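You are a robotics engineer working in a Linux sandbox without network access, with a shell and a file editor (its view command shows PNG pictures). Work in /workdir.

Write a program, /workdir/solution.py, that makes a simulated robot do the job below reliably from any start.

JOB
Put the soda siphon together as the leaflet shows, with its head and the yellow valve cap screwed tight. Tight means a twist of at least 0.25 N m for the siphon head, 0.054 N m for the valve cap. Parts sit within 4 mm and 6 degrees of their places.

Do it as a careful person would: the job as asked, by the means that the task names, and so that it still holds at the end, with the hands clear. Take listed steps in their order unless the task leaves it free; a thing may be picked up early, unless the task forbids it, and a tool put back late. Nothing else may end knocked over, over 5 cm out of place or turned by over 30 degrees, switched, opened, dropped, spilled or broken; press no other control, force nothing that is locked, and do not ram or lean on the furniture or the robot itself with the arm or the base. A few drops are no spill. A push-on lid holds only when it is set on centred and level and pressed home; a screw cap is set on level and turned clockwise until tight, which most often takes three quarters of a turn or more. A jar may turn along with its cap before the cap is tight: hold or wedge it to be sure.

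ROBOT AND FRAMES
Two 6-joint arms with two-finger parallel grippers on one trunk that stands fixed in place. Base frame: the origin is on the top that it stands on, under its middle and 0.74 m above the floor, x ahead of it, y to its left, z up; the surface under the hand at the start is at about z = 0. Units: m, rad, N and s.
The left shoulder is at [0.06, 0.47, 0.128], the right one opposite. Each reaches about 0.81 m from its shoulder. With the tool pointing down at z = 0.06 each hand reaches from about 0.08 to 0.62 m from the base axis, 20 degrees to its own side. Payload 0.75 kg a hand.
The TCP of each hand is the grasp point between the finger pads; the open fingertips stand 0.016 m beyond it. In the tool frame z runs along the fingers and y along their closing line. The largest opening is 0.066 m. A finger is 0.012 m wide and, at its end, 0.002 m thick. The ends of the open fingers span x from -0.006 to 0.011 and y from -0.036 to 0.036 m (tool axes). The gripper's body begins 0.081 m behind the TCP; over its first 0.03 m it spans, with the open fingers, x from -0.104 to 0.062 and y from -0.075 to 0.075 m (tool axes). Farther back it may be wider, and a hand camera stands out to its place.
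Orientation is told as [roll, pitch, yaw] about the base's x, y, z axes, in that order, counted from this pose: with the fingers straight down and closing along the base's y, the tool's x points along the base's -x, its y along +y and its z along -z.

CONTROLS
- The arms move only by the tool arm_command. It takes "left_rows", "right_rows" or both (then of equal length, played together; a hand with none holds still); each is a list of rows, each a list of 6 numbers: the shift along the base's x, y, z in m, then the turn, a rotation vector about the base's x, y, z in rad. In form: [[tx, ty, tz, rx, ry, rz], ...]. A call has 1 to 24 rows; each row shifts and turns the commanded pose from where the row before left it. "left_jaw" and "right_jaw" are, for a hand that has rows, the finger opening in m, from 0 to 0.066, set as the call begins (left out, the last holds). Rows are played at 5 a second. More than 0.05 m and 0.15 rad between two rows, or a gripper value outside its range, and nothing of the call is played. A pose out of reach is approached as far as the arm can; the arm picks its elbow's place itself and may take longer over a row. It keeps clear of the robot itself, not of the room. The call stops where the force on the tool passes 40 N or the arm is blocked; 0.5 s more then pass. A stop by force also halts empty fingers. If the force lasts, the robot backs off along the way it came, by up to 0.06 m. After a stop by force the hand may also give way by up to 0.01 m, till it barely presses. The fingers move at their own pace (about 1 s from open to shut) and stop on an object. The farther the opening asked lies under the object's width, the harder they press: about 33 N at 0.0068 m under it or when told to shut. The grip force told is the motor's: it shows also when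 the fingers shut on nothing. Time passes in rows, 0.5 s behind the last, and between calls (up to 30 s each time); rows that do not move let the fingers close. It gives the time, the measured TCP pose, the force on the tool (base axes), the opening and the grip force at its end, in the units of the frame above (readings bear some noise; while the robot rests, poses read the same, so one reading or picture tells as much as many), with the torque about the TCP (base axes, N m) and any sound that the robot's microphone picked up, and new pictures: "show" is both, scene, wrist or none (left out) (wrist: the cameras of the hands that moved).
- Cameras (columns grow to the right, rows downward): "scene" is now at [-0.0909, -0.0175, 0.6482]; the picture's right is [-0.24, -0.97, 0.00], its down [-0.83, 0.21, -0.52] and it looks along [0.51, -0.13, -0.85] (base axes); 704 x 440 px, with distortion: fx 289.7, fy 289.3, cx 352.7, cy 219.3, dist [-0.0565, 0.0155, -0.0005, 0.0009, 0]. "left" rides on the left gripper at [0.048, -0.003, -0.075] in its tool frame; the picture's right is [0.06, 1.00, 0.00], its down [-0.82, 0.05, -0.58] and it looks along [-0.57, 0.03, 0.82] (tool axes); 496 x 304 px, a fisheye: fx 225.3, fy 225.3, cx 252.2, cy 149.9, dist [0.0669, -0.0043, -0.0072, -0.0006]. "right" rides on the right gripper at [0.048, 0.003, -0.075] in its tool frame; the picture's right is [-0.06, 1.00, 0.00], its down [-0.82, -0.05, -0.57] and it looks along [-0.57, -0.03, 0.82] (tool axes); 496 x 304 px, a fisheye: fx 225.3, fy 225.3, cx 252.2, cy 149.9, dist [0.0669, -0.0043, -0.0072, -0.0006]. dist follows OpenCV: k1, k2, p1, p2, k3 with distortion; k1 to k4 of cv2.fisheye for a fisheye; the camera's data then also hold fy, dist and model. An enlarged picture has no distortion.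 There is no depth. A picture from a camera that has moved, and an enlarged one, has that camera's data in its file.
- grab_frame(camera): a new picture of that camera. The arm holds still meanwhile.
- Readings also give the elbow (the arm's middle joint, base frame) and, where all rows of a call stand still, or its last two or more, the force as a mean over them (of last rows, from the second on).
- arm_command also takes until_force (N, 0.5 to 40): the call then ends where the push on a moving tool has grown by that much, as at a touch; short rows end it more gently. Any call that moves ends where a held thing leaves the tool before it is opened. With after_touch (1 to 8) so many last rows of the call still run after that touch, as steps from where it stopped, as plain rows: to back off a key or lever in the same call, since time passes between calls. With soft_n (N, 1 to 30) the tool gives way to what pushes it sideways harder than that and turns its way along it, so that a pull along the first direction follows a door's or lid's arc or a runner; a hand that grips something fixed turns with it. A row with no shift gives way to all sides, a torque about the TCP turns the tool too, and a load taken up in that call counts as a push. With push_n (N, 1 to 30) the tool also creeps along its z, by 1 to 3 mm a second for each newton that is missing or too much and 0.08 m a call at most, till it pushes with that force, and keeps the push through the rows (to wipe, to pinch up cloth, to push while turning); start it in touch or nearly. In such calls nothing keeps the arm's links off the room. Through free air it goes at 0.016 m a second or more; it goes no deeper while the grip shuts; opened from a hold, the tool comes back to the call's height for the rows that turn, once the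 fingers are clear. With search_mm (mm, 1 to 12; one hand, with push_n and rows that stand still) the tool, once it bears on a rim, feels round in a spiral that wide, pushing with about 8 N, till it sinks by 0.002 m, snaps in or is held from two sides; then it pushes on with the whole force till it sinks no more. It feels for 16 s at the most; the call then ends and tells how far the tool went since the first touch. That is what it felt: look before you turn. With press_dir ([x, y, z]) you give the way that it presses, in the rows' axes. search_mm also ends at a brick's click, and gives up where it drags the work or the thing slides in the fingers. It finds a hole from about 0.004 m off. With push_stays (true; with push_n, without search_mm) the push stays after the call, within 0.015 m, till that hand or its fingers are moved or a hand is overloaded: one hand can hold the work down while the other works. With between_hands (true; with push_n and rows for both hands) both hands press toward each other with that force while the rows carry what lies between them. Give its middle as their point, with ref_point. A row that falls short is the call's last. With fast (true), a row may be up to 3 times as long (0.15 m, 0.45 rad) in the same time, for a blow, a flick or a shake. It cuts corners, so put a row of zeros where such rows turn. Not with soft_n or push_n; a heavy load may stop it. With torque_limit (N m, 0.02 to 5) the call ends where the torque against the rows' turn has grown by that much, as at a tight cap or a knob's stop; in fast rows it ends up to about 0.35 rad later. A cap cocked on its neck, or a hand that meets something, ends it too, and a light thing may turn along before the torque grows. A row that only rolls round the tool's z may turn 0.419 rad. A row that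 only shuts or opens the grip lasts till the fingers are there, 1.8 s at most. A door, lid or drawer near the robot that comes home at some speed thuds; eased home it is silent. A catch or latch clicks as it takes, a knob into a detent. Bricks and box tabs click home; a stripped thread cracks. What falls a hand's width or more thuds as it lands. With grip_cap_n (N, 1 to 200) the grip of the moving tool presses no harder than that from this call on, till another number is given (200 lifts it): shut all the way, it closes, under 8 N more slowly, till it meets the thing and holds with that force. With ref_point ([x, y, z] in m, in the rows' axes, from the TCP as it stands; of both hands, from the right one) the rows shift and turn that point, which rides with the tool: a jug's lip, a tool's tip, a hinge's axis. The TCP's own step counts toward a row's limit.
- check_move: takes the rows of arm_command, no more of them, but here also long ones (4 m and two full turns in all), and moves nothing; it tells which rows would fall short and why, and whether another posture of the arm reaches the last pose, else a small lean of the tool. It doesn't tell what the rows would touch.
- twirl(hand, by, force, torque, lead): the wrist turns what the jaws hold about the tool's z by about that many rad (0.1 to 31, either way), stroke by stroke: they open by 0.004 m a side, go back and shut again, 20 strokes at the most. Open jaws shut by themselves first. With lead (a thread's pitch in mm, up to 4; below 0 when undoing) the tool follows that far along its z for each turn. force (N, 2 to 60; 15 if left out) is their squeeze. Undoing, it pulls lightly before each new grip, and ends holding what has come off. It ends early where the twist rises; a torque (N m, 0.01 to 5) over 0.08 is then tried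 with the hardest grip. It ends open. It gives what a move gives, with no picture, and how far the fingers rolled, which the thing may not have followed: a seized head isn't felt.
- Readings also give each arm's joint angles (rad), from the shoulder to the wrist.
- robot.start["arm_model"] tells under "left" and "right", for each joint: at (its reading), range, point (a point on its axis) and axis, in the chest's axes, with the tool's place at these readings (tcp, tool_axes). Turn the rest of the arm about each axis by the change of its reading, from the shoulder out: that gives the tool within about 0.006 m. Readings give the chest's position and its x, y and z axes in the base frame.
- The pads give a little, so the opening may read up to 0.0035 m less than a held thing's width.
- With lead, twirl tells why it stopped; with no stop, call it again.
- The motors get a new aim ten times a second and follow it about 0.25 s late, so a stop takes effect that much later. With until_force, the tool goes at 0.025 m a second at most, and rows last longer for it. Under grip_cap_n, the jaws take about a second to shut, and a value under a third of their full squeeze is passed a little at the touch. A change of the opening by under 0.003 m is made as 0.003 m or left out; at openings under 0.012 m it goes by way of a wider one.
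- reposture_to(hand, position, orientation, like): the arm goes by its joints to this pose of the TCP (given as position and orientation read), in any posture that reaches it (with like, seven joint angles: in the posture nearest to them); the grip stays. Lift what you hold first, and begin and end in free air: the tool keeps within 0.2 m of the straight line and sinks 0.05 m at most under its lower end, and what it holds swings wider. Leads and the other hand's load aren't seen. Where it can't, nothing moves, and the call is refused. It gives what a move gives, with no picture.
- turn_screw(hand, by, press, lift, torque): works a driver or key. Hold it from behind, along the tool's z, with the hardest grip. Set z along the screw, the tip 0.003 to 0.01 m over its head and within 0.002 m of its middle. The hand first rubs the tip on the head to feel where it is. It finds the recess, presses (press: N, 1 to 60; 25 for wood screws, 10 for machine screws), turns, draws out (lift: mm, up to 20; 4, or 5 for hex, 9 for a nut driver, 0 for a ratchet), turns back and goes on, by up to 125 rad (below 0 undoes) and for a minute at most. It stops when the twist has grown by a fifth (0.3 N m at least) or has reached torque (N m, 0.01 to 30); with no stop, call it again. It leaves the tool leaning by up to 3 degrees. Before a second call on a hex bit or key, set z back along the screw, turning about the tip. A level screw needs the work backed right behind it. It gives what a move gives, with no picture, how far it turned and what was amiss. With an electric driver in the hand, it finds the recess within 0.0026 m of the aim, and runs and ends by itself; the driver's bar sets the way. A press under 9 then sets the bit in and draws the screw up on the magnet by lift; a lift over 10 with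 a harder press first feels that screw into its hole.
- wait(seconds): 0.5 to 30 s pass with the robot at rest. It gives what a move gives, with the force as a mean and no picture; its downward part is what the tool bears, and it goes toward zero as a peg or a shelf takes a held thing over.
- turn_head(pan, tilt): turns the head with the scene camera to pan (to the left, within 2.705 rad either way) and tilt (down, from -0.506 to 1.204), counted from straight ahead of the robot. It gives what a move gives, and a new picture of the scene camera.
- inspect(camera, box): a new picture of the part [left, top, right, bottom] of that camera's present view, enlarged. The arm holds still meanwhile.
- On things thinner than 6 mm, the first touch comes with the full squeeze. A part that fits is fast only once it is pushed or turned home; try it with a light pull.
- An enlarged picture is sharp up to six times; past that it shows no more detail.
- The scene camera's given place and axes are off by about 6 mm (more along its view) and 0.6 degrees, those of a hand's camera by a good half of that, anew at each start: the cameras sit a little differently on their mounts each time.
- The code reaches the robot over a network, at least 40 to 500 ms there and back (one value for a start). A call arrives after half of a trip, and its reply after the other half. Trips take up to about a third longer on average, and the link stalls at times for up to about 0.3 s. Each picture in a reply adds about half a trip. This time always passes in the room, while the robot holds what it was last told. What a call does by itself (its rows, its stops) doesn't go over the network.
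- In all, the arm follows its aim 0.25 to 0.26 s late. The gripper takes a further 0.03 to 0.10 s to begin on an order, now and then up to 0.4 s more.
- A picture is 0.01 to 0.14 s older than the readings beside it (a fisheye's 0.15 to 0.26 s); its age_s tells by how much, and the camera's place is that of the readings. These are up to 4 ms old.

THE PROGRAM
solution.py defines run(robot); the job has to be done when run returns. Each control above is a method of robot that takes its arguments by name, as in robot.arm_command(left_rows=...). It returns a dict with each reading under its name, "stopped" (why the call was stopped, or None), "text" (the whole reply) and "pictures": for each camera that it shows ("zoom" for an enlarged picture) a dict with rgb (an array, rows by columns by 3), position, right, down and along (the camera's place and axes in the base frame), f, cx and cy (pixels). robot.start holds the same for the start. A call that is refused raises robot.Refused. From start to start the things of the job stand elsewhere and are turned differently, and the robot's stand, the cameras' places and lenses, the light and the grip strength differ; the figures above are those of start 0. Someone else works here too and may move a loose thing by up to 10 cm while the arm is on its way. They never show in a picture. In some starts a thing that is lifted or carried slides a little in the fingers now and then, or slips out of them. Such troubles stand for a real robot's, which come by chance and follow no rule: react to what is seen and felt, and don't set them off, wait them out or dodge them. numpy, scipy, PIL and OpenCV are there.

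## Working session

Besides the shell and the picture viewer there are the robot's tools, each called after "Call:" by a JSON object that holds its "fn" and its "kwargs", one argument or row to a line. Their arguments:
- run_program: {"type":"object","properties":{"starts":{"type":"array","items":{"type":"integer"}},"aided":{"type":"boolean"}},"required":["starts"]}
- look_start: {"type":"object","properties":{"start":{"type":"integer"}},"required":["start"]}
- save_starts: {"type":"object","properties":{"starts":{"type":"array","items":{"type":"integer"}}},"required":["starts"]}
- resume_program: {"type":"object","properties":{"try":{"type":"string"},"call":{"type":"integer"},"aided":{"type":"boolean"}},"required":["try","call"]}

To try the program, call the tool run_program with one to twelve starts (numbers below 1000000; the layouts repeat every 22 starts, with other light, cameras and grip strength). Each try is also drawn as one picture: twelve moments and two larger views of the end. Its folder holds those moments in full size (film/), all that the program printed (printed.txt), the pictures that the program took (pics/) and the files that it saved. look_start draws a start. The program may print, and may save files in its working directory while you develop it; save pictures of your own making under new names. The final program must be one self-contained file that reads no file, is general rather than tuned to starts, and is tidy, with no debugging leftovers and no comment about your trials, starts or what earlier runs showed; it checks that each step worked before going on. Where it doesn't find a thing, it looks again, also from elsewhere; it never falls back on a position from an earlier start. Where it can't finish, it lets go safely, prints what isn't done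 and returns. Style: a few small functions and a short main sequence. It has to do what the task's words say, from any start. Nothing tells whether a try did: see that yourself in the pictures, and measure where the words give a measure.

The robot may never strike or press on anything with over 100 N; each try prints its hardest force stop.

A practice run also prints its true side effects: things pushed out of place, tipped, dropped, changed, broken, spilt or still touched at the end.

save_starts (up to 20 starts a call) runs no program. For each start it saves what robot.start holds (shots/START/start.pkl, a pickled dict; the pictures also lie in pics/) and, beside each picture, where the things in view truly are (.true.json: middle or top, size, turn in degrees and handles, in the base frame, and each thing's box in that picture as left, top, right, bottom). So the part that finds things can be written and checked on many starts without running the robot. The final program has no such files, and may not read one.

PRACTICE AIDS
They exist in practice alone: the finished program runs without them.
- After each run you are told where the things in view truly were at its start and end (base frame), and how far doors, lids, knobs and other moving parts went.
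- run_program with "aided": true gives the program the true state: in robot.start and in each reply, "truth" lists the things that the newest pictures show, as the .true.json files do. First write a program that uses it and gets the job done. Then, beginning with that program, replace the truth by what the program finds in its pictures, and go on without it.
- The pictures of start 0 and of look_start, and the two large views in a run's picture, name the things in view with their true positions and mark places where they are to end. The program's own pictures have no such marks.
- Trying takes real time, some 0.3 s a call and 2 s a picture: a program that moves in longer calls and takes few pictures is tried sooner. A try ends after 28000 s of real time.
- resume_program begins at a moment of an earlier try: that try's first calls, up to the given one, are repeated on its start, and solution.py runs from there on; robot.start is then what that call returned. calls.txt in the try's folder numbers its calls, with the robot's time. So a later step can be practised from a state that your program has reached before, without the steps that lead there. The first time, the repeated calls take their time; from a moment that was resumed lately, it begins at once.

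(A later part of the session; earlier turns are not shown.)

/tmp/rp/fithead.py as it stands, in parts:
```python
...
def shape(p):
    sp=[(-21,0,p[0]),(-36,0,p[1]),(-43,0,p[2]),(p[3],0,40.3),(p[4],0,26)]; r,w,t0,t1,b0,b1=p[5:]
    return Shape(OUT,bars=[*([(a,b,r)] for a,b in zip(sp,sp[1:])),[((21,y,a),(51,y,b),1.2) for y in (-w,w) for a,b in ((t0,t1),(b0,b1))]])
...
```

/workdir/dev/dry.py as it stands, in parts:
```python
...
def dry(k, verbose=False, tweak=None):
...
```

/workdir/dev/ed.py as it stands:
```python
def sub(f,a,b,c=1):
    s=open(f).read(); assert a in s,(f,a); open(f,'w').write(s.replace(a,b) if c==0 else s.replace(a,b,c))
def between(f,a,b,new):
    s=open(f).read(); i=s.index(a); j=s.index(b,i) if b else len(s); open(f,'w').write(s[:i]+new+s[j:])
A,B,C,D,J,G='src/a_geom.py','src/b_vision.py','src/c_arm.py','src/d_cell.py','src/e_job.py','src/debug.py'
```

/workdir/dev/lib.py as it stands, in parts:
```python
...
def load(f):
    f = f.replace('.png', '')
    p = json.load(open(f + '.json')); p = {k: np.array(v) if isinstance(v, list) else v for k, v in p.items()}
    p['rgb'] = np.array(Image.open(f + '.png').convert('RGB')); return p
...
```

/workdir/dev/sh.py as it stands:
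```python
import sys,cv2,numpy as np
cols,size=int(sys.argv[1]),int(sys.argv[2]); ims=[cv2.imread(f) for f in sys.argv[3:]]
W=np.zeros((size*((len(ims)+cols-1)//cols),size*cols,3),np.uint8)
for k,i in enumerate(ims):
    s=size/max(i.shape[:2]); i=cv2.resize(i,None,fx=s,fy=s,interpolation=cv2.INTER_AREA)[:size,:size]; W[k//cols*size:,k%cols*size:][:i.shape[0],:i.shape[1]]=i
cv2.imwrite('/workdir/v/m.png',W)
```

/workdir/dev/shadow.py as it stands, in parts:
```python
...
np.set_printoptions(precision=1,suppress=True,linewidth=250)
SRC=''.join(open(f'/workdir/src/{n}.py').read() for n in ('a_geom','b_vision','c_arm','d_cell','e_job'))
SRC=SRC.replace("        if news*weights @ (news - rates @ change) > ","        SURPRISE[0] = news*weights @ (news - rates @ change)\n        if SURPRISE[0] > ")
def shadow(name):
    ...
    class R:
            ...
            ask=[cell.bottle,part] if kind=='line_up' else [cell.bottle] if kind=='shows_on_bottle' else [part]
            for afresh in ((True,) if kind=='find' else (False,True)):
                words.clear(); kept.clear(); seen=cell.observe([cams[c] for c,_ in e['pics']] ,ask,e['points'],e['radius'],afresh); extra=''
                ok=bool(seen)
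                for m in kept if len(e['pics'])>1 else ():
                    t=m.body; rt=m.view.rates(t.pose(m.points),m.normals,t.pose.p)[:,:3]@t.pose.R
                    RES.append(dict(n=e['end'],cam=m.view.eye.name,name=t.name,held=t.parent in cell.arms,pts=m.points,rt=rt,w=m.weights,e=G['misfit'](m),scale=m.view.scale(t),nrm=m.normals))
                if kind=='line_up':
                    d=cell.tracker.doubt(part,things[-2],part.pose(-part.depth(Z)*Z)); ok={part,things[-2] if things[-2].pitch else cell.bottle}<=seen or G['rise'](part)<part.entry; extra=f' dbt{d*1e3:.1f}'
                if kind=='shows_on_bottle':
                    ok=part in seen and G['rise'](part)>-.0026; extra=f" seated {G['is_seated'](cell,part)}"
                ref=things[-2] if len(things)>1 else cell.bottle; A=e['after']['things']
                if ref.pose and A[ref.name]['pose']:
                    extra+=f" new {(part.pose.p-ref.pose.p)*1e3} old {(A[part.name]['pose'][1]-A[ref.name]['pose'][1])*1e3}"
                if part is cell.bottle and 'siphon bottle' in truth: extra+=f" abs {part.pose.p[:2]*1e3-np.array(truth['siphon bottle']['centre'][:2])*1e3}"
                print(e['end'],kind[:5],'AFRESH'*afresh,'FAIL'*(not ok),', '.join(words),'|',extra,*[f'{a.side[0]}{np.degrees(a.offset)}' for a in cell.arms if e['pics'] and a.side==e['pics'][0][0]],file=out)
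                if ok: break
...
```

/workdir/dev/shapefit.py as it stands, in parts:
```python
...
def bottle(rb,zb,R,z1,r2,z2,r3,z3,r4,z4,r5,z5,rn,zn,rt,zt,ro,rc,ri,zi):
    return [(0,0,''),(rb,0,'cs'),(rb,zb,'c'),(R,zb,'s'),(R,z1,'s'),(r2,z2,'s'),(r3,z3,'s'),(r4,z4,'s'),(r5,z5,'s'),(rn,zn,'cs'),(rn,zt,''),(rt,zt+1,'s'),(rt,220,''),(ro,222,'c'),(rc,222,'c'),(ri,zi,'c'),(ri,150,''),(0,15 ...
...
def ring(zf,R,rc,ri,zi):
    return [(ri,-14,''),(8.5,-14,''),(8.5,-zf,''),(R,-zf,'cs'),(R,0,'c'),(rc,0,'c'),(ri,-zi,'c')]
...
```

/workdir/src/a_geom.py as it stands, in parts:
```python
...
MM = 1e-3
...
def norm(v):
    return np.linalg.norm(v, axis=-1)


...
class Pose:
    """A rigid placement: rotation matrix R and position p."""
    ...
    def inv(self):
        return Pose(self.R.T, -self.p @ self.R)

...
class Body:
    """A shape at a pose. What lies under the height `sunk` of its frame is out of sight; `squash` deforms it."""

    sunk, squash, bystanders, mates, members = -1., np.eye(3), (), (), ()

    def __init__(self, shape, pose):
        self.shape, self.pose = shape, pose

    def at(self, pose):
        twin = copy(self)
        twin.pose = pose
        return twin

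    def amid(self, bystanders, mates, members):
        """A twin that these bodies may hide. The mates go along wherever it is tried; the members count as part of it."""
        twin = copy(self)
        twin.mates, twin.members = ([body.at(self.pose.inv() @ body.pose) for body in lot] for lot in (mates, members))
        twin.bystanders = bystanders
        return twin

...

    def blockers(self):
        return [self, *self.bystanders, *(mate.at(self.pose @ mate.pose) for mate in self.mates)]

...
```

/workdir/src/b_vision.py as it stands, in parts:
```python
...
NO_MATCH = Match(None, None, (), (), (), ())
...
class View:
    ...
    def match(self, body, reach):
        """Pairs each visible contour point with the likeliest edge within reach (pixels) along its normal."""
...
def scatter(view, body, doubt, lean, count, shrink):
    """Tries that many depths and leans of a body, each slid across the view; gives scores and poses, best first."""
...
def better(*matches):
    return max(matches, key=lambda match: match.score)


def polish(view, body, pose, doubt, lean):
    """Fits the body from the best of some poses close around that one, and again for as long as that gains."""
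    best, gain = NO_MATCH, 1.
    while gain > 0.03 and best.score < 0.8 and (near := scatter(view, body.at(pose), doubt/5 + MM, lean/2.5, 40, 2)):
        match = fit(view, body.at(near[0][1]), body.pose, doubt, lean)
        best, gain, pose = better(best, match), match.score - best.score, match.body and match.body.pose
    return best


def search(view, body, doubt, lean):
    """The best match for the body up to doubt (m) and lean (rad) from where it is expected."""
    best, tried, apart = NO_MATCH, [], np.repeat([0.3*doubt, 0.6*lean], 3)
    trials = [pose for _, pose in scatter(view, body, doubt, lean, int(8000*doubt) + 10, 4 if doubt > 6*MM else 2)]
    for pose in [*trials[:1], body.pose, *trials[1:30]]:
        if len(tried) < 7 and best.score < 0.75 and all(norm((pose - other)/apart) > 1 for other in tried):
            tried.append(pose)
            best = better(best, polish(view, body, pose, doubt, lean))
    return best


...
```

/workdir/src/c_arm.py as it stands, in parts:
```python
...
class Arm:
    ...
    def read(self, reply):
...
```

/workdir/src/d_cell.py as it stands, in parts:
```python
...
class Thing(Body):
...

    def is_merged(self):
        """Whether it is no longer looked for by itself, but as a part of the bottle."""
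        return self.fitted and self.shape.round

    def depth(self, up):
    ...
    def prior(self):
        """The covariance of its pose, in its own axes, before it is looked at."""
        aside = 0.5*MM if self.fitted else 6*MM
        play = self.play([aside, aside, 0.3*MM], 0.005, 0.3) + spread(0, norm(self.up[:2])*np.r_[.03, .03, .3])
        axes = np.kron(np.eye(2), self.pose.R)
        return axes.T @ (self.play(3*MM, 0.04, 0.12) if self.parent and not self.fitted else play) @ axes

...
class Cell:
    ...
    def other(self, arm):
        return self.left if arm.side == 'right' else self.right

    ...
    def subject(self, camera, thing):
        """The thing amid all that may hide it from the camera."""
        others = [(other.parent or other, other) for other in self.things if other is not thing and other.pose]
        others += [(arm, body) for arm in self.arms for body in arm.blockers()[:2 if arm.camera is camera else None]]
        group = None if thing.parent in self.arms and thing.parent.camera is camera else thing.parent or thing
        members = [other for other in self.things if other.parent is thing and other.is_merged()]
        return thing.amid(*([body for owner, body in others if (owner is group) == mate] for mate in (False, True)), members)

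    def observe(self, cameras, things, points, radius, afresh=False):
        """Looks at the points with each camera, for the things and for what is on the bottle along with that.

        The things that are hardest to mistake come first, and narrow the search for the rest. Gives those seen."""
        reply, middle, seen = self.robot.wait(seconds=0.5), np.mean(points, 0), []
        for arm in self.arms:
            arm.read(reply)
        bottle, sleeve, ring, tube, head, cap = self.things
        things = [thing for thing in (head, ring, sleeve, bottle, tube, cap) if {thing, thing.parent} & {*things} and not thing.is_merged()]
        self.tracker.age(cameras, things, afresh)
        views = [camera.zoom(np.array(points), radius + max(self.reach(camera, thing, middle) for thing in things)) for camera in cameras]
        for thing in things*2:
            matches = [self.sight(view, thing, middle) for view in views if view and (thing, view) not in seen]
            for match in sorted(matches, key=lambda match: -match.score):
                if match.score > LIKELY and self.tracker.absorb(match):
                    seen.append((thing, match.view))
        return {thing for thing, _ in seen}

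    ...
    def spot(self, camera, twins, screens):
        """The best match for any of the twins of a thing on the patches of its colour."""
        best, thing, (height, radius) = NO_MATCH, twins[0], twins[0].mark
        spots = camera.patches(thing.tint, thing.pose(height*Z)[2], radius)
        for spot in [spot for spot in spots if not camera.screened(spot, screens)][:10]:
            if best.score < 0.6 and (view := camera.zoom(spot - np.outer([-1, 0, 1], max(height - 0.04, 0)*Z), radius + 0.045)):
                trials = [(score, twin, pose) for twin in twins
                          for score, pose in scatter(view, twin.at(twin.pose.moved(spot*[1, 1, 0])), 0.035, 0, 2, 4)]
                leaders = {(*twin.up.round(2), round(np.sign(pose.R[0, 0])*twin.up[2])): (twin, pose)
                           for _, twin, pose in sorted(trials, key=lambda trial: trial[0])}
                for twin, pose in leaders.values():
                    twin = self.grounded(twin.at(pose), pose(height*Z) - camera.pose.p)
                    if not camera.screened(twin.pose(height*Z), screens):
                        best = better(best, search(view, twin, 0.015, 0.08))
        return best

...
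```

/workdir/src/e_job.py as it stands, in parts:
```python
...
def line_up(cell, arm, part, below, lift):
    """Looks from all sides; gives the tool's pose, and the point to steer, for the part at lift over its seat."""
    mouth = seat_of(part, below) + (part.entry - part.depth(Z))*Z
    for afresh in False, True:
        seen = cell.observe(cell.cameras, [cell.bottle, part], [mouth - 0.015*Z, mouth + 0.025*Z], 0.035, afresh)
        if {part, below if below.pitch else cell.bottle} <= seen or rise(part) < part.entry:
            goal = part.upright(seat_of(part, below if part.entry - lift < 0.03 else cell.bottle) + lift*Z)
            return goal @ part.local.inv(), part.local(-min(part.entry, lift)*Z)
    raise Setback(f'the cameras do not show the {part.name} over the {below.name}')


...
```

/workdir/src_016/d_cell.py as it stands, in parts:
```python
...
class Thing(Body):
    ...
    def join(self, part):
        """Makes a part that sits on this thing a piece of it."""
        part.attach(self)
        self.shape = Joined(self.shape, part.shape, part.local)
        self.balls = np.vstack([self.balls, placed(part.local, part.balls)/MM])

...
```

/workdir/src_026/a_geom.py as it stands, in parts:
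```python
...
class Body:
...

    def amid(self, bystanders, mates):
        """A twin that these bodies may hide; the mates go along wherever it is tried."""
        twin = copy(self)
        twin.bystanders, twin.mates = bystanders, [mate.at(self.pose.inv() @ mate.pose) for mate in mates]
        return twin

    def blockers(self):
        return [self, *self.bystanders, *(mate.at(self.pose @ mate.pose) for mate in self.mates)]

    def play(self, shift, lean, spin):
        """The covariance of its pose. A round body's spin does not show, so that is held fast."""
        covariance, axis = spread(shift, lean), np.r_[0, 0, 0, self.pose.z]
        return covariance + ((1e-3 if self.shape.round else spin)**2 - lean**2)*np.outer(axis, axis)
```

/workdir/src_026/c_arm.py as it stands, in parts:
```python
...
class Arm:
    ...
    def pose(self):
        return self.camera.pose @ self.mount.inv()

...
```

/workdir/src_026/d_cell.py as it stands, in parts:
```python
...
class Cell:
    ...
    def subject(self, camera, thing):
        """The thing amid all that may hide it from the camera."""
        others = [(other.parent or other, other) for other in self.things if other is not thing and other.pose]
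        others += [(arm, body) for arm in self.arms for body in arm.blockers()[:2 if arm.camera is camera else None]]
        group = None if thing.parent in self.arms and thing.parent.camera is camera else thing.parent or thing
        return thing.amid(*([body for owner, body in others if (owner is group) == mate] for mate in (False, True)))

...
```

```bash
cd /workdir; cat > /tmp/e4.py <<'EOF'
exec(open('/workdir/dev/ed.py').read())
sub(A,"sunk, squash, bystanders, mates, members = -1., np.eye(3), (), (), ()","sunk, squash, bystanders, mates, whole = -1., np.eye(3), (), (), False")
between(A,"    def amid(","    def blockers(",'''    def amid(self, bystanders, mates):
        """A twin that these bodies may hide; the mates go along wherever it is tried."""
        twin = copy(self)
        twin.bystanders, twin.mates = bystanders, [mate.at(self.pose.inv() @ mate.pose) for mate in mates]
        return twin

    def is_built_in(self):
        return False

    def contour(self, eye, gap):
        """Its contour; as a whole, along with those of the mates that it is built together with."""
        bodies = self.at(Pose()), *(mate for mate in self.mates if self.whole and mate.is_built_in())
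        contours = [(body.pose, *body.shape.contour(body.pose.inv()(eye), gap)) for body in bodies]
        return np.hstack([(pose(points), tangents @ pose.R.T) for pose, points, tangents in contours])

''')
sub(B,'''    best, tried, apart = NO_MATCH, [], np.repeat([0.3*doubt, 0.6*lean], 3)
    trials = [pose for _, pose in scatter(view, body, doubt,''','''    best, tried, apart, guide = NO_MATCH, [], np.repeat([0.3*doubt, 0.6*lean], 3), copy(body)
    guide.whole = body.is_built_in()
    trials = [pose for _, pose in scatter(view, guide, doubt,''')
sub(D,'''        members = [other for other in self.things if other.parent is thing and other.is_merged()]
''','')
sub(D,"for mate in (False, True)), members)","for mate in (False, True)))")
sub(D,'''        things = [thing for thing in (head, ring, sleeve, bottle, tube, cap) if {thing, thing.parent} & {*things} and not thing.is_merged()]
''','''        order = head, ring, *[sleeve][ring.parent is bottle:], bottle, tube, cap
        things = [thing for thing in order if thing in things or thing.parent in things]
''')
sub(D,'''    def is_merged(self):
        """Whether it is no longer looked for by itself, but as a part of the bottle."""
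        return self.fitted and self.shape.round
''','''    def is_built_in(self):
        return self.fitted or self.name == 'bottle'
''')
sub(D,"aside = 0.5*MM if self.fitted else 6*MM","aside = MM if self.fitted else 6*MM")
sub(J,"{part, below if below.pitch else cell.bottle} <= seen or","part in seen and seen & {below, cell.bottle} or")
sub('dev/shadow.py',"ok={part,things[-2] if things[-2].pitch else cell.bottle}<=seen","ok=part in seen and bool(seen&{things[-2],cell.bottle})")
EOF
python3 /tmp/e4.py; export OMP_NUM_THREADS=1 OPENBLAS_NUM_THREADS=1; (python3 dev/shadow.py 026_start221 026_start224 026_start227 026_start233 026_start241 026_start234 > ev/out.txt 2>&1 &); sleep 560; cat ev/out.txt
```

```text
026_start221: 456 matches, surprise mean 1.1 >10: 15 >25: 8 retries [] fails [834, 836, 852]
026_start224: 355 matches, surprise mean 0.6 >10: 0 >25: 0 retries [] fails []
026_start227: 266 matches, surprise mean 0.7 >10: 1 >25: 0 retries [] fails []
026_start233: 301 matches, surprise mean 0.6 >10: 0 >25: 0 retries [] fails [350]
026_start241: 289 matches, surprise mean 1.0 >10: 3 >25: 0 retries [] fails []
026_start234: 213 matches, surprise mean 1.0 >10: 1 >25: 0 retries [] fails [595, 818, 918, 937, 955, 973]
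```

```bash
cd /workdir; for r in 227 241 234; do echo == $r; grep -E 'ODDS| x[1-9][0-9]|seated False' ev/026_start$r.txt | cut -c1-330 | sed 's/  */ /g; s/ [lr]\[.*//'; done; echo; awk '$1>=846 && $1<=865' ev/026_start221.txt | cut -c1-150;  r=runs/026_start221; ls $r | grep -E '^o(85[0-2]|865)'; python3 dev/sh.py 3 450 $r/o85[0-2]_right_cap.jpg $r/o865_right_cap.jpg
```

```text
== 227
644 shows l.hea 62/297 d3.4/21 x19, r.hea 78/391 d3.3/23, s.hea 81/427 d2.9/18, l.bot 91/113 d1.5/7, s.bot 83/64 d2.1/7 | seated True new [ 0.5 -0. 206. ] old [ 0. 0.1 206. ]
== 241
450 line_ r.hea 55/247 d0.2/3, l.hea 66/279 d0.2/6, s.hea 81/499 d1.3/6, r.rin 75/73 d1.1/3 x9, l.rin 71/86 d0.2/3 x7, s.rin 80/43 d1.7/3, r.bot 77/79 d1.6/3 x16, l.bot 73/63 d0.5/3, s.bot 83/98 d1.5/3 x10, l.tub 51/20 d0.2/3 | dbt0.9 new [ -1.8 -0.1 245.8] old [ -0.3 0.6 241.7]
514 look_ l.hea 72/147 d2.1/6 x11, l.bot 60/122 d0.9/3 | new [0. 0. 0.] old [0. 0. 0.]
== 234
323 line_ r.rin 90/136 d1.4/4 x8, s.rin 83/187 d2.1/3, r.bot 81/146 d2.5/3, s.bot 84/144 d1.8/3 x14, r.tub 93/80 d1.6/13, s.tub 92/105 d2.4/13 | dbt11.8 new [ 3.6 -4.2 118.2] old [ 2.7 -2.4 117.1]

846 locate valve cap True x1 [  66.3 -234.6    0. ]
852 look_  FAIL r.cap 45/62 d3.9/28, r.cap 45/62 d3.9/28 |  new [-118.5 -177.2    0. ] old [-119.9 -176.6    0. ] r[-0.8 -0.2  0.2  1.5  1.2 -2.8]
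852 look_ AFRESH FAIL r.cap 45/67 d5.4/28, r.cap 45/67 d5.4/28 |  new [-118.5 -177.2   -0. ] old [-119.9 -176.6    0. ] r[-0.8 -0.2  0.2  1.5  1.2 -2.
858 find AFRESH  s.hea 78/245 d0.9/28, s.bot 84/154 d0.8/6 |  new [0. 0. 0.] old [0. 0. 0.]
860 find AFRESH  s.cap 85/82 d5.7/28 |  new [-118.6 -177.2    0. ] old [-120.2 -176.4    0. ]
865 look_   r.cap 73/63 d2.0/28 |  new [-118.7 -177.2    0. ] old [-121.5 -176.7   -0. ] r[-0.9  0.1  0.   1.7  1.3 -2.8]
o852_right_cap.jpg
o865_right_cap.jpg
```

View /workdir/v/m.png

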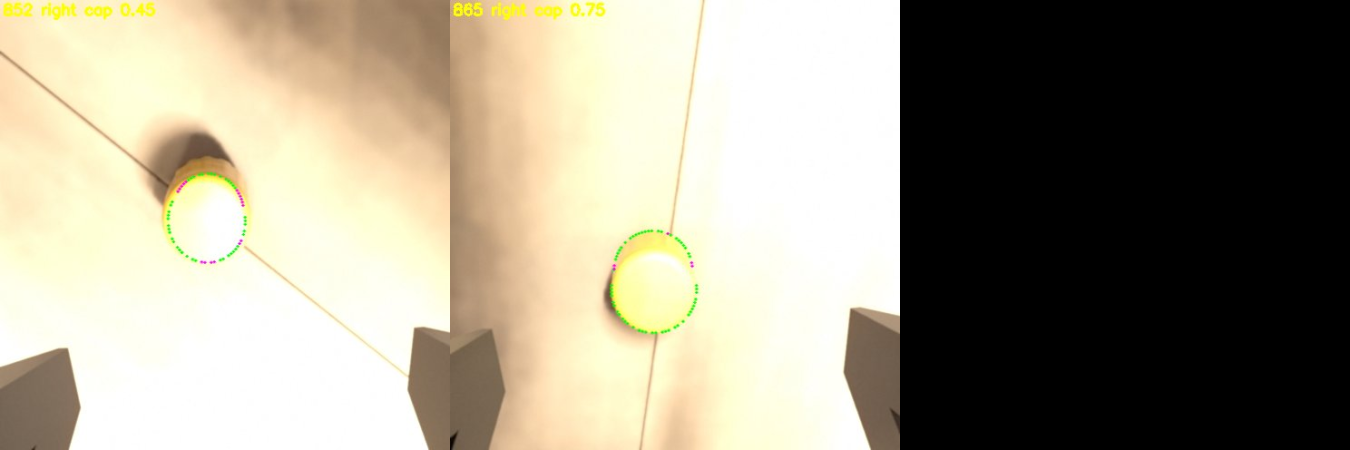

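```bash
cd /workdir; grep -E 'locate|SETBACK|!!' runs/026_start234/log.txt | awk 'NR>6' | cut -c1-260 | head -40; python3 - <<'EOF'
import pickle,cv2,numpy as np,sys
sys.path.insert(0,'dev')
G={}; exec(''.join(open(f'src/{n}.py').read() for n in ('a_geom','b_vision')),G)
E=pickle.load(open('ev/026_start234.pkl','rb')); k=0
for e in E:
    if e['kind']=='locate' and e['n']>100:
        im=e['pic']['rgb'][...,::-1].copy(); pts,pix,nrm,w,sc=e['match']
        for p,c in zip(pix,w): cv2.circle(im,tuple(int(v) for v in p),1,(0,255,0) if c>0 else (255,0,255),-1)
        cv2.putText(im,f"{e['n']} {e['camera']} {sc:.2f} {np.round(e['after']['things'][e['name']]['pose'][1]*1e3)}",(3,16),0,.55,(0,0,255),2); cv2.imwrite(f'v/ph{k}.jpg',im); k+=1
print(k)
EOF
python3 dev/sh.py 4 400 v/ph[0-9].jpg
```

```text
[357  464s  638w 120c] SETBACK the riser tube is not seen in its place
[396  529s  750w 161c]   locate s.tub 19/166 d4.4, s.tub 20/240 d9.8, s.tub 10/274 d2.2, s.tub 1/76 d1.5, s.tub 3/255 d9.7, s.tub 12/177 d2.9, s.tub 13/94 d6.5, s.tub 9/162 d1.6, s.tub 24/140 d15.5, s.tub 4/134 d14.4, s.tub 8/144 d1.2, s.tub 8/161 d7.1, s.tub 
[417  569s  794w 180c]   locate l.tub 24/129 d8.7, l.tub 20/143 d10.6, l.tub 7/123 d4.5, l.tub 1/56 d0.5, l.tub 3/80 d6.2, l.tub 10/20 d0.1, l.tub 13/31 d8.4, l.tub 12/22 d0.8, l.tub 3/12 d4.9, l.tub 7/126 d6.0, l.tub 21/134 d9.4, l.tub 10/34 d1.9, l.tub 18/12
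[434  609s  843w 198c]   locate l.tub 6/126 d7.3, l.tub 9/26 d15.0, l.tub 1/73 d10.1, l.tub 23/149 d16.4, l.tub 26/156 d11.6, l.tub 21/147 d13.7, l.tub 28/135 d11.1, l.tub 21/145 d1.5, l.tub 16/133 d12.0, l.tub 19/166 d12.4, l.tub 28/116 d14.4, l.tub 14/142 d7
[459  645s  905w 225c]   locate l.tub 2/140 d13.5, l.tub 5/184 d2.4, l.tub 7/137 d6.0, l.tub 5/211 d4.0, l.tub 18/129 d1.0, l.tub 20/137 d1.2, l.tub 4/125 d9.8, l.tub 21/133 d2.5, l.tub 4/123 d12.9, l.tub 14/146 d3.0, l.tub 7/174 d14.1, l.tub 5/103 d1.2, l.tub
[475  687s  946w 241c]   locate r.tub 8/105 d4.7, r.tub 15/114 d4.8, r.tub 7/150 d7.2, r.tub 18/174 d2.6, r.tub 14/57 d2.3, r.tub 5/30 d5.9, r.tub 9/47 d3.4, r.tub 11/54 d6.0, r.tub 26/86 d3.1, r.tub 21/83 d0.4, r.tub 31/94 d4.8, r.tub 12/96 d3.9, r.tub 21/151
[486  728s  972w 249c] SETBACK the riser tube is not where it was seen
[517  747s 1048w 285c]   locate s.tub 9/172 d12.1, s.tub 24/248 d4.6, s.tub 5/287 d8.8, s.tub 15/139 d10.5, s.tub 16/181 d2.5, s.tub 11/136 d8.9, s.tub 21/116 d3.6, s.tub 22/131 d16.0, s.tub 12/150 d2.4, s.tub 7/132 d13.9, s.tub 10/164 d17.9, s.tub 20/191 d3.4
[537  790s 1088w 302c]   locate l.tub 18/104 d12.9, l.tub 15/128 d6.2, l.tub 10/142 d3.3, l.tub 13/60 d7.7, l.tub 30/92 d6.5, l.tub 11/49 d7.4, l.tub 13/88 d4.1, l.tub 15/41 d3.4, l.tub 16/101 d1.3, l.tub 18/110 d1.2, l.tub 22/46 d0.4, l.tub 28/42 d0.8, l.tub 
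[560  828s 1148w 329c]   locate l.tub 17/140 d8.4, l.tub 8/123 d1.4, l.tub 21/148 d12.3, l.tub 20/143 d14.0, l.tub 25/149 d11.2, l.tub 36/130 d14.7, l.tub 17/218 d16.6, l.tub 20/183 d9.8, l.tub 20/178 d12.0, l.tub 19/156 d10.4, l.tub 17/186 d12.5, l.tub 17/175
[585  874s 1197w 350c]   locate l.tub 7/133 d1.2, l.tub 5/119 d1.7, l.tub 3/54 d1.9, l.tub 5/93 d12.9, l.tub 8/75 d2.1, l.tub 22/68 d0.9, l.tub 5/122 d9.1, l.tub 4/118 d10.5, l.tub 21/132 d13.7, l.tub 8/151 d3.3, l.tub 21/20 d0.1, l.tub 18/18 d0.9, l.tub 17/19
[595  919s 1215w 355c] SETBACK the riser tube is not where it was seen
[627  940s 1282w 389c]   locate s.tub 12/188 d1.6, s.tub 11/273 d2.4, s.tub 5/283 d0.3, s.tub 12/137 d11.2, s.tub 10/208 d3.5, s.tub 27/66 d3.5, s.tub 22/243 d8.6, s.tub 22/116 d14.6, s.tub 28/131 d12.6, s.tub 46/120 d0.6, s.tub 8/165 d2.7, s.tub 14/176 d14.4,
[649  982s 1329w 410c]   locate l.tub 30/108 d8.6, l.tub 15/129 d3.8, l.tub 11/140 d4.6, l.tub 4/125 d2.7, l.tub 15/72 d3.0, l.tub 12/53 d5.4, l.tub 9/108 d1.7, l.tub 11/122 d2.1, l.tub 1/45 d1.4, l.tub 10/77 d9.9, l.tub 11/181 d3.4, l.tub 25/51 d0.3, l.tub 8/
[671 1025s 1388w 438c]   locate l.tub 7/139 d8.6, l.tub 1/119 d2.4, l.tub 1/160 d8.1, l.tub 5/191 d7.0, l.tub 3/132 d2.9, l.tub 16/155 d19.2, l.tub 22/133 d8.9, l.tub 25/160 d13.5, l.tub 27/148 d12.1, l.tub 18/148 d11.6, l.tub 20/164 d11.9, l.tub 19/170 d8.3, 
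[694 1070s 1430w 456c]   locate l.tub 6/135 d1.5, l.tub 1/107 d8.2, l.tub 3/48 d3.5, l.tub 5/52 d2.0, l.tub 20/72 d0.5, l.tub 5/130 d10.2, l.tub 8/127 d1.2, l.tub 22/149 d10.7, l.tub 22/128 d14.8, l.tub 14/108 d14.0, l.tub 8/98 d2.7, l.tub 10/139 d8.4, l.tub 1
[712 1104s 1474w 476c]   locate r.tub 7/110 d8.4, r.tub 20/116 d2.2, r.tub 7/154 d8.5, r.tub 9/119 d8.6, r.tub 4/80 d16.4, r.tub 7/48 d1.8, r.tub 11/107 d3.6, r.tub 3/39 d5.9, r.tub 30/104 d1.8, r.tub 25/93 d1.7, r.tub 25/87 d0.6, r.tub 8/96 d2.7, r.tub 21/201
[736 1138s 1521w 495c]   locate r.tub 12/173 d2.9, r.tub 18/104 d15.7, r.tub 16/177 d14.6, r.tub 9/210 d12.0, r.tub 2/155 d3.0, r.tub 17/128 d1.0, r.tub 10/101 d9.4, r.tub 8/67 d9.0, r.tub 3/106 d2.5, r.tub 5/71 d1.1, r.tub 12/140 d0.6, r.tub 4/2 d1.8, r.tub 1
[758 1176s 1578w 520c]   locate r.tub 23/197 d7.8, r.tub 47/76 d8.9, r.tub 18/66 d4.6, r.tub 5/82 d12.7, r.tub 31/68 d9.8, r.tub 20/146 d2.7, r.tub 37/109 d11.4, r.tub 2/63 d1.1, r.tub 21/167 d2.8, r.tub 22/152 d1.9, r.tub 24/151 d4.0, r.tub 17/150 d5.2, r.tub
[760 1211s 1588w 522c] SETBACK the riser tube is nowhere to be seen
[789 1217s 1653w 554c]   locate s.tub 9/167 d3.3, s.tub 10/279 d2.1, s.tub 2/247 d12.0, s.tub 13/214 d2.7, s.tub 10/135 d11.0, s.tub 3/166 d10.2, s.tub 23/97 d4.2, s.tub 22/241 d9.5, s.tub 12/156 d1.7, s.tub 26/133 d14.4, s.tub 12/153 d17.6, s.tub 6/173 d11.4,
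[809 1260s 1689w 569c]   locate l.tub 16/107 d6.0, l.tub 12/128 d8.2, l.tub 13/141 d4.3, l.tub 20/210 d13.1, l.tub 2/155 d2.6, l.tub 12/93 d10.1, l.tub 20/74 d4.5, l.tub 16/118 d15.8, l.tub 35/121 d14.6, l.tub 24/122 d4.2, l.tub 23/131 d6.2, l.tub 10/108 d2.0,
[818 1301s 1709w 576c] SETBACK the riser tube is not where it was seen
[849 1319s 1781w 612c]   locate s.tub 6/180 d1.8, s.tub 22/239 d5.8, s.tub 10/289 d10.7, s.tub 11/154 d11.4, s.tub 18/107 d2.6, s.tub 15/125 d17.3, s.tub 12/179 d4.3, s.tub 13/210 d2.8, s.tub 10/168 d13.7, s.tub 45/114 d13.8, s.tub 7/162 d11.2, s.tub 10/163 d1
[872 1363s 1820w 630c]   locate l.tub 15/112 d3.6, l.tub 4/153 d17.0, l.tub 15/135 d4.1, l.tub 2/121 d9.9, l.tub 10/140 d3.7, l.tub 0/104 d8.4, l.tub 17/48 d1.8, l.tub 5/77 d0.8, l.tub 7/57 d1.0, l.tub 9/90 d4.0, l.tub 15/119 d3.3, l.tub 30/119 d2.3, l.tub 28/
[879 1406s 1842w 636c]    !! arm_command stopped in row 16 (left hand): the force on the tool passed its limit at 48 N (the readings are from after the stop); the commanded pose is now the measured one ['stopped in row 16 (left hand): the force on the tool pas
[879 1406s 1842w 636c] SETBACK the left arm was stopped (stopped in row 16 (left hand): the force on the tool passed its limit at 48 N (the readings are from after the stop); the commanded pose is now the measured one)
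[910 1424s 1919w 672c]   locate s.tub 10/172 d5.5, s.tub 10/275 d3.7, s.tub 15/167 d3.9, s.tub 21/248 d1.3, s.tub 12/209 d3.2, s.tub 12/127 d16.9, s.tub 1/113 d22.5, s.tub 27/228 d8.3, s.tub 25/124 d7.6, s.tub 7/154 d1.6, s.tub 26/165 d2.1, s.tub 35/131 d1.9, 
[916 1478s 1935w 676c]    !! arm_command None ["left hand out of reach, approached as far as the arm can: row 7 (row 7: the arm would meet the robot's body; short by 0.004 m and 0.017 rad)"]
[918 1479s 1937w 677c] SETBACK the riser tube is not where it was seen
[934 1525s 1973w 685c]    !! arm_command None ["left hand out of reach, approached as far as the arm can: row 18 (row 18: the arm would meet the robot's body; short by 0.003 m and 0.0 rad)"]
[937 1527s 1975w 686c] SETBACK the riser tube is not where it was seen
[955 1575s 2012w 694c] SETBACK the riser tube is not where it was seen
[971 1620s 2043w 703c]    !! arm_command None ["left hand out of reach, approached as far as the arm can: row 6 (row 6: the arm would meet the robot's body; short by 0.005 m and 0.017 rad)"]
[973 1621s 2045w 703c] SETBACK the riser tube is not where it was seen
5
```

View /workdir/v/m.png

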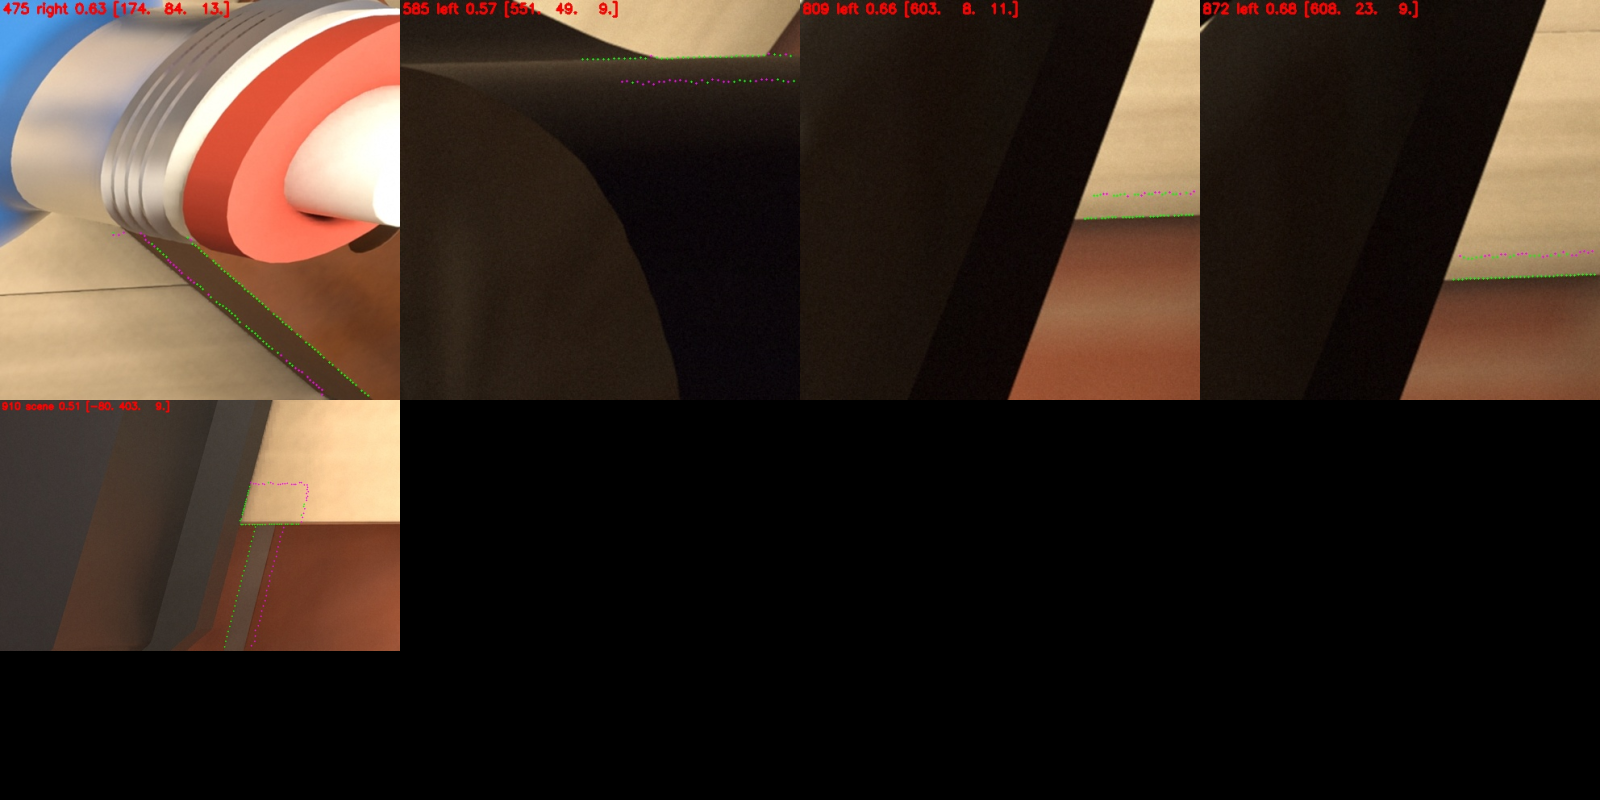

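```bash
cd /workdir; python3 - <<'EOF'
import pickle,numpy as np,glob,collections
G={}; exec(''.join(open(f'src/{n}.py').read() for n in ('a_geom','b_vision','c_arm','d_cell')),G)
out=collections.defaultdict(list)
for f in sorted(glob.glob('ev/02*.pkl')):
    for e in pickle.load(open(f,'rb')):
        if e['kind']=='locate':
            pts,pix,nrm,w,sc=e['match']; h,r=G['KINDS'][e['name']]['mark']; near=np.linalg.norm(pts-[0,0,h],axis=1)<2*r
            out[e['name']].append(f"{sc*100:.0f}:{np.count_nonzero(w[near])/max(near.sum(),20)*100:.0f}/{near.sum()}"+('*' if e['n']>100 else ''))
for k,v in out.items(): print(k,*v)
EOF
sed -n 1,80p dev/dry.py
```

```text
bottle 83:84/58 88:97/60 87:89/65 86:86/64 78:91/66 90:98/63 89:82/61 91:95/61
riser tube 83:92/91 83:82/89 80:82/90 87:88/97 71:74/91 65:65/84 72:78/97 63:5/4* 57:0/0* 66:0/0* 68:0/0* 51:56/79* 84:83/88
siphon head 79:91/398 84:90/386 81:88/387 87:90/363 85:91/374 81:90/394 86:90/398* 77:87/383 86:92/399
neck sleeve 80:87/199 87:90/212 76:88/106* 87:88/198 87:89/201 82:84/218 88:92/207 72:77/208 90:91/211
sealing ring 79:88/167 85:87/129 90:92/165 93:93/169 97:99/168 83:86/116 85:90/175 90:93/166
valve cap 91:94/65 94:97/60 97:98/64 84:90/61* 95:97/66 86:90/63 96:98/65 76:81/68 93:97/66
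"""Kinematic dry run of the job on saved starts: reports the least clearances of all moves."""
import sys, json, glob, pickle, inspect, numpy as np
from multiprocessing import Pool
SRC=''.join(open(f'/workdir/src/{n}.py').read() for n in ('a_geom','b_vision','c_arm','d_cell','e_job'))
def box(a,b,c,n=5):
    g=np.stack(np.meshgrid(*[np.linspace(*s,max(2,int(abs(s[1]-s[0])/12)+1)) for s in (a,b,c)]),-1).reshape(-1,3); return g
def STACK():
    f=sys._getframe(1); r=[]
    while f: r.append(f.f_code.co_name); f=f.f_back
    return r
def dry(k, verbose=False, tweak=None):
    G=dict(STATE=None,STEPS=slice(0,5),say=lambda *a:None,tell=lambda *a:None,checkpoint=lambda *a:None)
    exec(SRC,G); g=type('g',(),{}); [setattr(g,a,staticmethod(b) if callable(b) and not isinstance(b,type) else b) for a,b in G.items() if not a.startswith('__')]
    Pose,Arm,Cell,Z=g.Pose,g.Arm,g.Cell,g.Z
    start=pickle.load(open(f'/workdir/shots/{k}/start.pkl','rb'))
    T={}
    for f in glob.glob(f'/workdir/shots/{k}/pics/*.true.json'):
        t=json.load(open(f)); t=t['things'] if isinstance(t,dict) else t; T.update({x['name']:x for x in t})
    T['bottle']=T['siphon bottle']; T.setdefault('drying block',dict(T['sealing ring']))
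    class R:
        def turn_head(s,**k): return start
        def wait(s,**k): return start
    R.start=start
    S=dict(cell=None,res={},t=0,strokes=0)
    G['lead']=lambda q,w: np.zeros(6)
    HAND=np.vstack([box((-22,22),(-75,75),(-72,-108)),box((-28,28),(-28,28),(-81,-230)),box((-104,-40),(-23,23),(-81,-125)),box((35,62),(-9,9),(-70,-100))])*1e-3
    F=g.FINGER.astype(float); F=np.vstack([F[i]+(F[j]-F[i])*s for i in range(len(F)) for j in range(i) for s in (0,.25,.5,.75,1)])*1e-3
    def pts(arm):
        fr=arm.frames(arm.q); f=F+[0,arm.width/2,0]
        P=[fr[5](np.vstack([HAND,f,f*[1,-1,1]])), fr[2](box((-28,28),(-28,28),(0,-300))*1e-3), fr[0](g.rotation(arm.q[1]*g.Y).dot(box((-25,45),(-45,45),(50,320)).T).T*1e-3)]
        return np.vstack(P)
    def frame(n): t=T[n]; return Pose(g.rotation(np.radians(t['yaw'])*Z),[*t['centre'][:2],0])
    def sdbox(p,h): d=np.abs(p)-h; return g.norm(np.maximum(d,0))+np.minimum(d.max(1),0)
    from scipy.spatial import cKDTree
    def record(arm):
        cell=S['cell']; fs=[f for f in STACK()[2:14]]
        lab=[f for f in fs if f not in ('send','drive','follow','move','glide','<genexpr>','attempt','run','dry','fit_part','<module>','mapstar','worker','_bootstrap','_launch','__init__','job','<listcomp>','<lambda>')][:3]
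        part=S.get('part'); P=pts(arm); out={}
        if arm.load and 'travel' in lab:
            c=arm.load.shape.corners; P=np.vstack([P,arm.load.pose(np.vstack([np.c_[c[:,0]*np.cos(a),c[:,0]*np.sin(a),c[:,1]] for a in np.arange(0,6.2,.8)]))])
        trav='travel' in lab
        if trav and arm.load: S.setdefault('hi',{}).setdefault(arm.load.name.split()[-1],[]).append(arm.load.pose.p[2])
        if trav or 'get_ready' in lab: out['table']=P[:,2].min()
        else: out['table']=P[:len(HAND),2].min()
        B=sdbox(frame('drying block').inv()(P if trav else P[:len(HAND)]),[.105,.04,.034]); out['block']=B.min()
        L=frame('leaflet').inv()(P); out['leaflet']=np.maximum(np.maximum(np.abs(L[:,0])-.21,L[:,2]-.265),(np.abs(L[:,1])-.096*(1-L[:,2]/.265))*.94).min()
        out['mast']=(g.norm(P[:,None]-g.ROBOT[:12,:3])-g.ROBOT[:12,3]).min()
        out['arm']=cKDTree(pts(cell.other(arm))).query(P)[0].min()
        for t in cell.things:
            if t.pose and t is not arm.load:
                own=(t is part or t.parent and (part is None or True) and not trav or t is cell.bottle and not trav)
                Q=P[:len(HAND)] if own and not trav else P
                b=g.placed(t.pose,np.array(t.balls)); out[t.name.split()[-1]]=(g.norm(Q[:,None]-b[:,:3])-b[:,3]).min()
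        out['limit']=(np.minimum(arm.q-g.LIMITS[0],g.LIMITS[1]-arm.q).min()-.02)*.3
        if 'make_room' in lab[:1]: out={n:v for n,v in out.items() if n in ('mast','arm','leaflet','limit')}
        for n,v in out.items():
            key=(part and part.name.split()[-1],arm.side[0],'<'.join(lab),n)
            S['res'][key]=min(S['res'].get(key,9),v)
    def send(self,aims,**o):
        for a in aims:
            if np.abs(a-self.q).max()>1e-9 or self.side+'_jaw' in o:
                self.q=self.aim=np.array(a,float); self.place()
                record(self)
            S['t']+=.2
        if self.side+'_jaw' in o:
            w=o[self.side+'_jaw']; self.width=w or S['w']
        self.reply={'stopped':None,self.side+'_wrist_torque':[0,0,0]}; return True
    Arm.send=send; Arm.calibrate=lambda s:None
    def glide(self,goal,*a,**k):
        self.follow(self.line(self.joints,goal,.02)); return g.norm(self.pose.p-goal.p)
    Arm.glide=glide
    _clamp=G['clamp']
    def clamp(arm,part,*a): S['w']=part.width-.001; _clamp(arm,part,*a)
    G['clamp']=clamp
    def stroke(arm,part):
        arm.roll(G['STROKE']-arm.aim[5],.3); S['strokes']+=1; return S['strokes']%3==0
    G['stroke']=stroke
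    Cell.observe=lambda s,c,things,*a,**k:s.things; G['Tracker'].doubt=lambda *a:0; G['Camera'].zoom=lambda *a:None
    def locate(self,cam,thing,*a):
        t=T[thing.name]; thing.pose=Pose(g.rotation(np.radians(t['yaw']+90)*Z),[*t['centre'][:2],thing.level])
```

```bash
cd /workdir; grep -h -o 'locate.*' runs/025_*/log.txt | python3 -c "
import sys,re
for l in sys.stdin:
    s=re.findall(r'(\w\.\w+) (-?\d+)/(\d+)',l)
    if s: b=max(s,key=lambda x:int(x[1])); print(b[0],b[1],end='; ')
"; cat > /tmp/e5.py <<'EOF'
exec(open('/workdir/dev/ed.py').read())
sub(D,"""                        best = better(best, search(view, twin, 0.015, 0.08))
""","""                        best = better(best, marked(search(view, twin, 0.015, 0.08), height, radius))
""")
sub(B,'''def polish(''','''def marked(match, height, radius):
    """The match, with no higher a score than its contour earns around the mark at that height."""
    weights = [weight for point, weight in zip(match.points, match.weights) if norm(point - height*Z) < 2*radius]
    return match._replace(score=min(match.score, np.count_nonzero(weights)/max(len(weights), 20)))


def polish(''')
sub('dev/dry.py',"Cell.observe=lambda s,c,things,*a,**k:s.things;","Cell.observe=lambda s,c,things,*a,**k:set(s.things);")
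EOF
python3 /tmp/e5.py; sed -n 80,120p dev/dry.py; cat dev/dryall.py; grep -n "observe" dev/drydrop.py
```

```text
s.bot 83; s.tub 85; s.hea 85; s.sle 90; s.rin 88; s.cap 95; s.sle 75; s.sle 66; s.rin 42; l.rin 39; l.rin 21; l.rin 27; r.rin 65; s.rin 47; l.rin 39; l.rin 24; l.rin 34; r.rin 52; s.rin 33; l.rin 33; l.rin 25; l.rin 32; r.rin 62; s.rin 46; l.rin 39; l.rin 25; l.rin 10; r.rin 57; s.rin 34; l.rin 51; s.rin 53; s.rin 33; l.rin 48; l.rin 37; l.rin 29; r.rin 65; s.rin 43; l.rin 37; l.rin 23; l.rin 31; r.rin 46; r.rin 36; r.rin 29; s.rin 34; l.rin 42; l.rin 27; l.rin 31; r.rin 58; s.rin 43; l.rin 43; l.rin 25; l.rin 27; r.rin 41; r.rin 35; r.rin 33; s.rin 30; l.rin 56; s.bot 85; s.tub 76; s.hea 77; s.sle 90; s.rin 90; s.cap 91; s.sle 79; s.sle 81; s.rin 84; s.rin 88; s.tub 71; s.tub 89; s.hea 26; l.hea 40; l.hea 24; l.hea 22; r.hea 32; r.hea 28; r.hea 23; s.hea 26; l.hea 22; l.hea 45; l.hea 29; r.hea 31; r.hea 25; r.hea 22; s.hea 28; l.hea 40; l.hea 28; l.hea 24; r.hea 32; r.hea 25; r.hea 22; s.hea 27; l.hea 20; l.hea 17; l.hea 22; r.hea 37; r.hea 31; r.hea 25; s.hea 25; l.hea 23; l.hea 25; l.hea 26; r.hea 37; r.hea 28; r.hea 22; s.hea 28; l.hea 19; l.hea 32; l.hea 24; r.hea 34; r.hea 23; r.hea 37; s.hea 25; l.hea 20; l.hea 43; l.hea 24; r.hea 33; r.hea 24; r.hea 22; s.hea 25; l.hea 25; l.hea 19; l.hea 23; r.hea 34; r.hea 27; r.hea 24; s.hea 26; l.hea 32; l.hea 18; l.hea 25; r.hea 29; r.hea 23; r.hea 31; s.hea 25; l.hea 37; l.hea 37; l.hea 24; r.hea 34; r.hea 28; r.hea 23; s.hea 26; l.hea 37; l.hea 28; l.hea 25; r.hea 37; r.hea 25; r.hea 26;         t=T[thing.name]; thing.pose=Pose(g.rotation(np.radians(t['yaw']+90)*Z),[*t['centre'][:2],thing.level])
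        return True
    Cell.locate=locate
    _init=Cell.__init__
    def init(s,r): S['cell']=s; _init(s,r); Arm.read=lambda *a:None
    Cell.__init__=init
    _fit=G['fit_part']
    def fit_part(cell,part,*a):
        S['part']=part
        if part in cell.things[1:][G['STEPS']]: _fit(cell,part,*a)
    _ch=G['choose_grip']
    def choose_grip(cell,arms,part,below=None):
        g=_ch(cell,arms,part,below)
        if part is not cell.bottle or g.cost>15: G['say'](f"{part.name.split()[-1]} {g.arm.side[0]}{g.cost:.0f}" + (f"@{np.arccos(-0.999*g.pose.z[2])*np.sign(-g.pose.R[2, 0]):.1f}" if g.proper else f"M{g.hold*1e3:.0f}"))
        return g
    G['choose_grip']=choose_grip
    G['fit_part']=fit_part
    msgs=[]; G['print']=lambda *a: msgs.append(' '.join(map(str,a)))
    if tweak: tweak(G,T,S)
    import time; t0=time.process_time(); _route=Cell.route
    def route(*a):
        t=time.process_time(); r=_route(*a); S['c']=S.get('c',0)+time.process_time()-t; return r
    Cell.route=route
    G['run'](R())
    b=S['cell'].bottle.pose.p[:2]-T['bottle']['centre'][:2]
    s=f"{k}: t{S['t']:.0f} cpu {time.process_time()-t0:.0f} route {S['c']:.0f} bottle moved {np.round(b*1e3)} {msgs} "+' '.join(f'{n}:{len(v)}/{np.mean(v)*1e3:.0f}/{max(v)*1e3:.0f}' for n,v in S.get('hi',{}).items())
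    for key,v in S['res'].items():
        if v<LIM and not (key[3]=='limit' and v>0): s+=f"\n      {key[0]} {key[1]} {key[2]} {key[3]} {v*1e3:.0f}"
    return s
LIM=float(sys.argv[1])*1e-3 if len(sys.argv)>1 and __name__=='__main__' else .01
if __name__=='__main__':
    ks=[int(a) for a in sys.argv[2:]] or list(range(22))
    with Pool(2) as p:
        for s in p.imap(dry,ks): print(s,flush=True)
import sys; sys.path.insert(0,'/workdir/dev')
import dry, numpy as np, time
from multiprocessing import Pool
np.set_printoptions(precision=2,suppress=True,linewidth=200)
dry.LIM=.008
def job(k):
    out=[]
    def tweak(G,T,S):
        G['say']=out.append
    s=dry.dry(k,tweak=tweak)
    return s+'\n   '+', '.join(out)
with Pool(2) as p:
    for s in p.imap(job,[int(a) for a in sys.argv[1:]] or range(22)): print(s,flush=True)
```

```bash
cd /workdir; export OMP_NUM_THREADS=1 OPENBLAS_NUM_THREADS=1; time timeout 570 python3 dev/dryall.py 1 14 0 5 7 13 9 20 2>&1 | cut -c1-250
```

```text
1: t395 cpu 67 route 47 bottle moved [-0. -0.] [] sleeve:50/161/302 ring:52/143/278 tube:44/307/481 head:41/154/284 cap:58/169/317
   sleeve l0@0.6, ring l3@0.6, tube l0@1.1, head r2@0.0, cap r4@0.0
14: t416 cpu 73 route 51 bottle moved [10. 15.] [] sleeve:50/154/304 ring:50/134/282 tube:41/311/471 head:81/125/281 cap:66/160/317
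   sleeve l0@0.6, ring l3@0.6, tube l0@1.1, head r6@0.0, head r3@0.0, cap r22@0.0
0: t390 cpu 63 route 44 bottle moved [0. 0.] [] sleeve:49/159/313 ring:52/142/287 tube:44/317/480 head:44/151/285 cap:73/138/315
   sleeve l0@0.6, ring l3@0.6, tube l0@1.1, head r2@0.0, cap r4@0.0
5: t396 cpu 62 route 44 bottle moved [-0. -0.] [] sleeve:51/157/302 ring:51/139/285 tube:39/307/475 head:44/146/287 cap:57/154/314
   sleeve l0@0.7, ring l3@0.7, tube l0@1.2, head r2@0.0, cap r4@0.0
7: t428 cpu 72 route 50 bottle moved [  5. -30.] [] sleeve:40/168/313 ring:41/150/284 tube:41/317/474 head:38/137/293 cap:69/155/317
   sleeve l1@0.6, ring l3@0.5, tube l0@0.9, head r3@0.6, head r3@-0.0, cap r4@0.0
13: t424 cpu 70 route 50 bottle moved [-40. -60.] [] sleeve:42/169/303 ring:42/152/287 tube:43/306/470 head:44/139/289 cap:65/161/311
   sleeve l0@0.6, ring l3@0.5, tube l0@0.9, head r3@0.6, head r3@0.0, cap r7@0.0
9: t398 cpu 58 route 41 bottle moved [-0. -0.] [] sleeve:50/163/309 ring:50/141/282 tube:39/316/472 head:40/155/290 cap:68/141/312
   sleeve l0@0.7, ring l3@0.7, tube l0@1.2, head r2@0.0, cap r8@0.0
20: t426 cpu 63 route 44 bottle moved [-15.  20.] [] sleeve:62/151/302 ring:55/154/294 tube:40/326/485 head:44/148/289 cap:70/135/317
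   sleeve l1@0.8, ring l3@0.7, tube l0@1.3, head r3@0.0, head r2@0.0, cap r4@0.0
real	4m31.470s
user	8m48.645s
sys	0m1.501s
```

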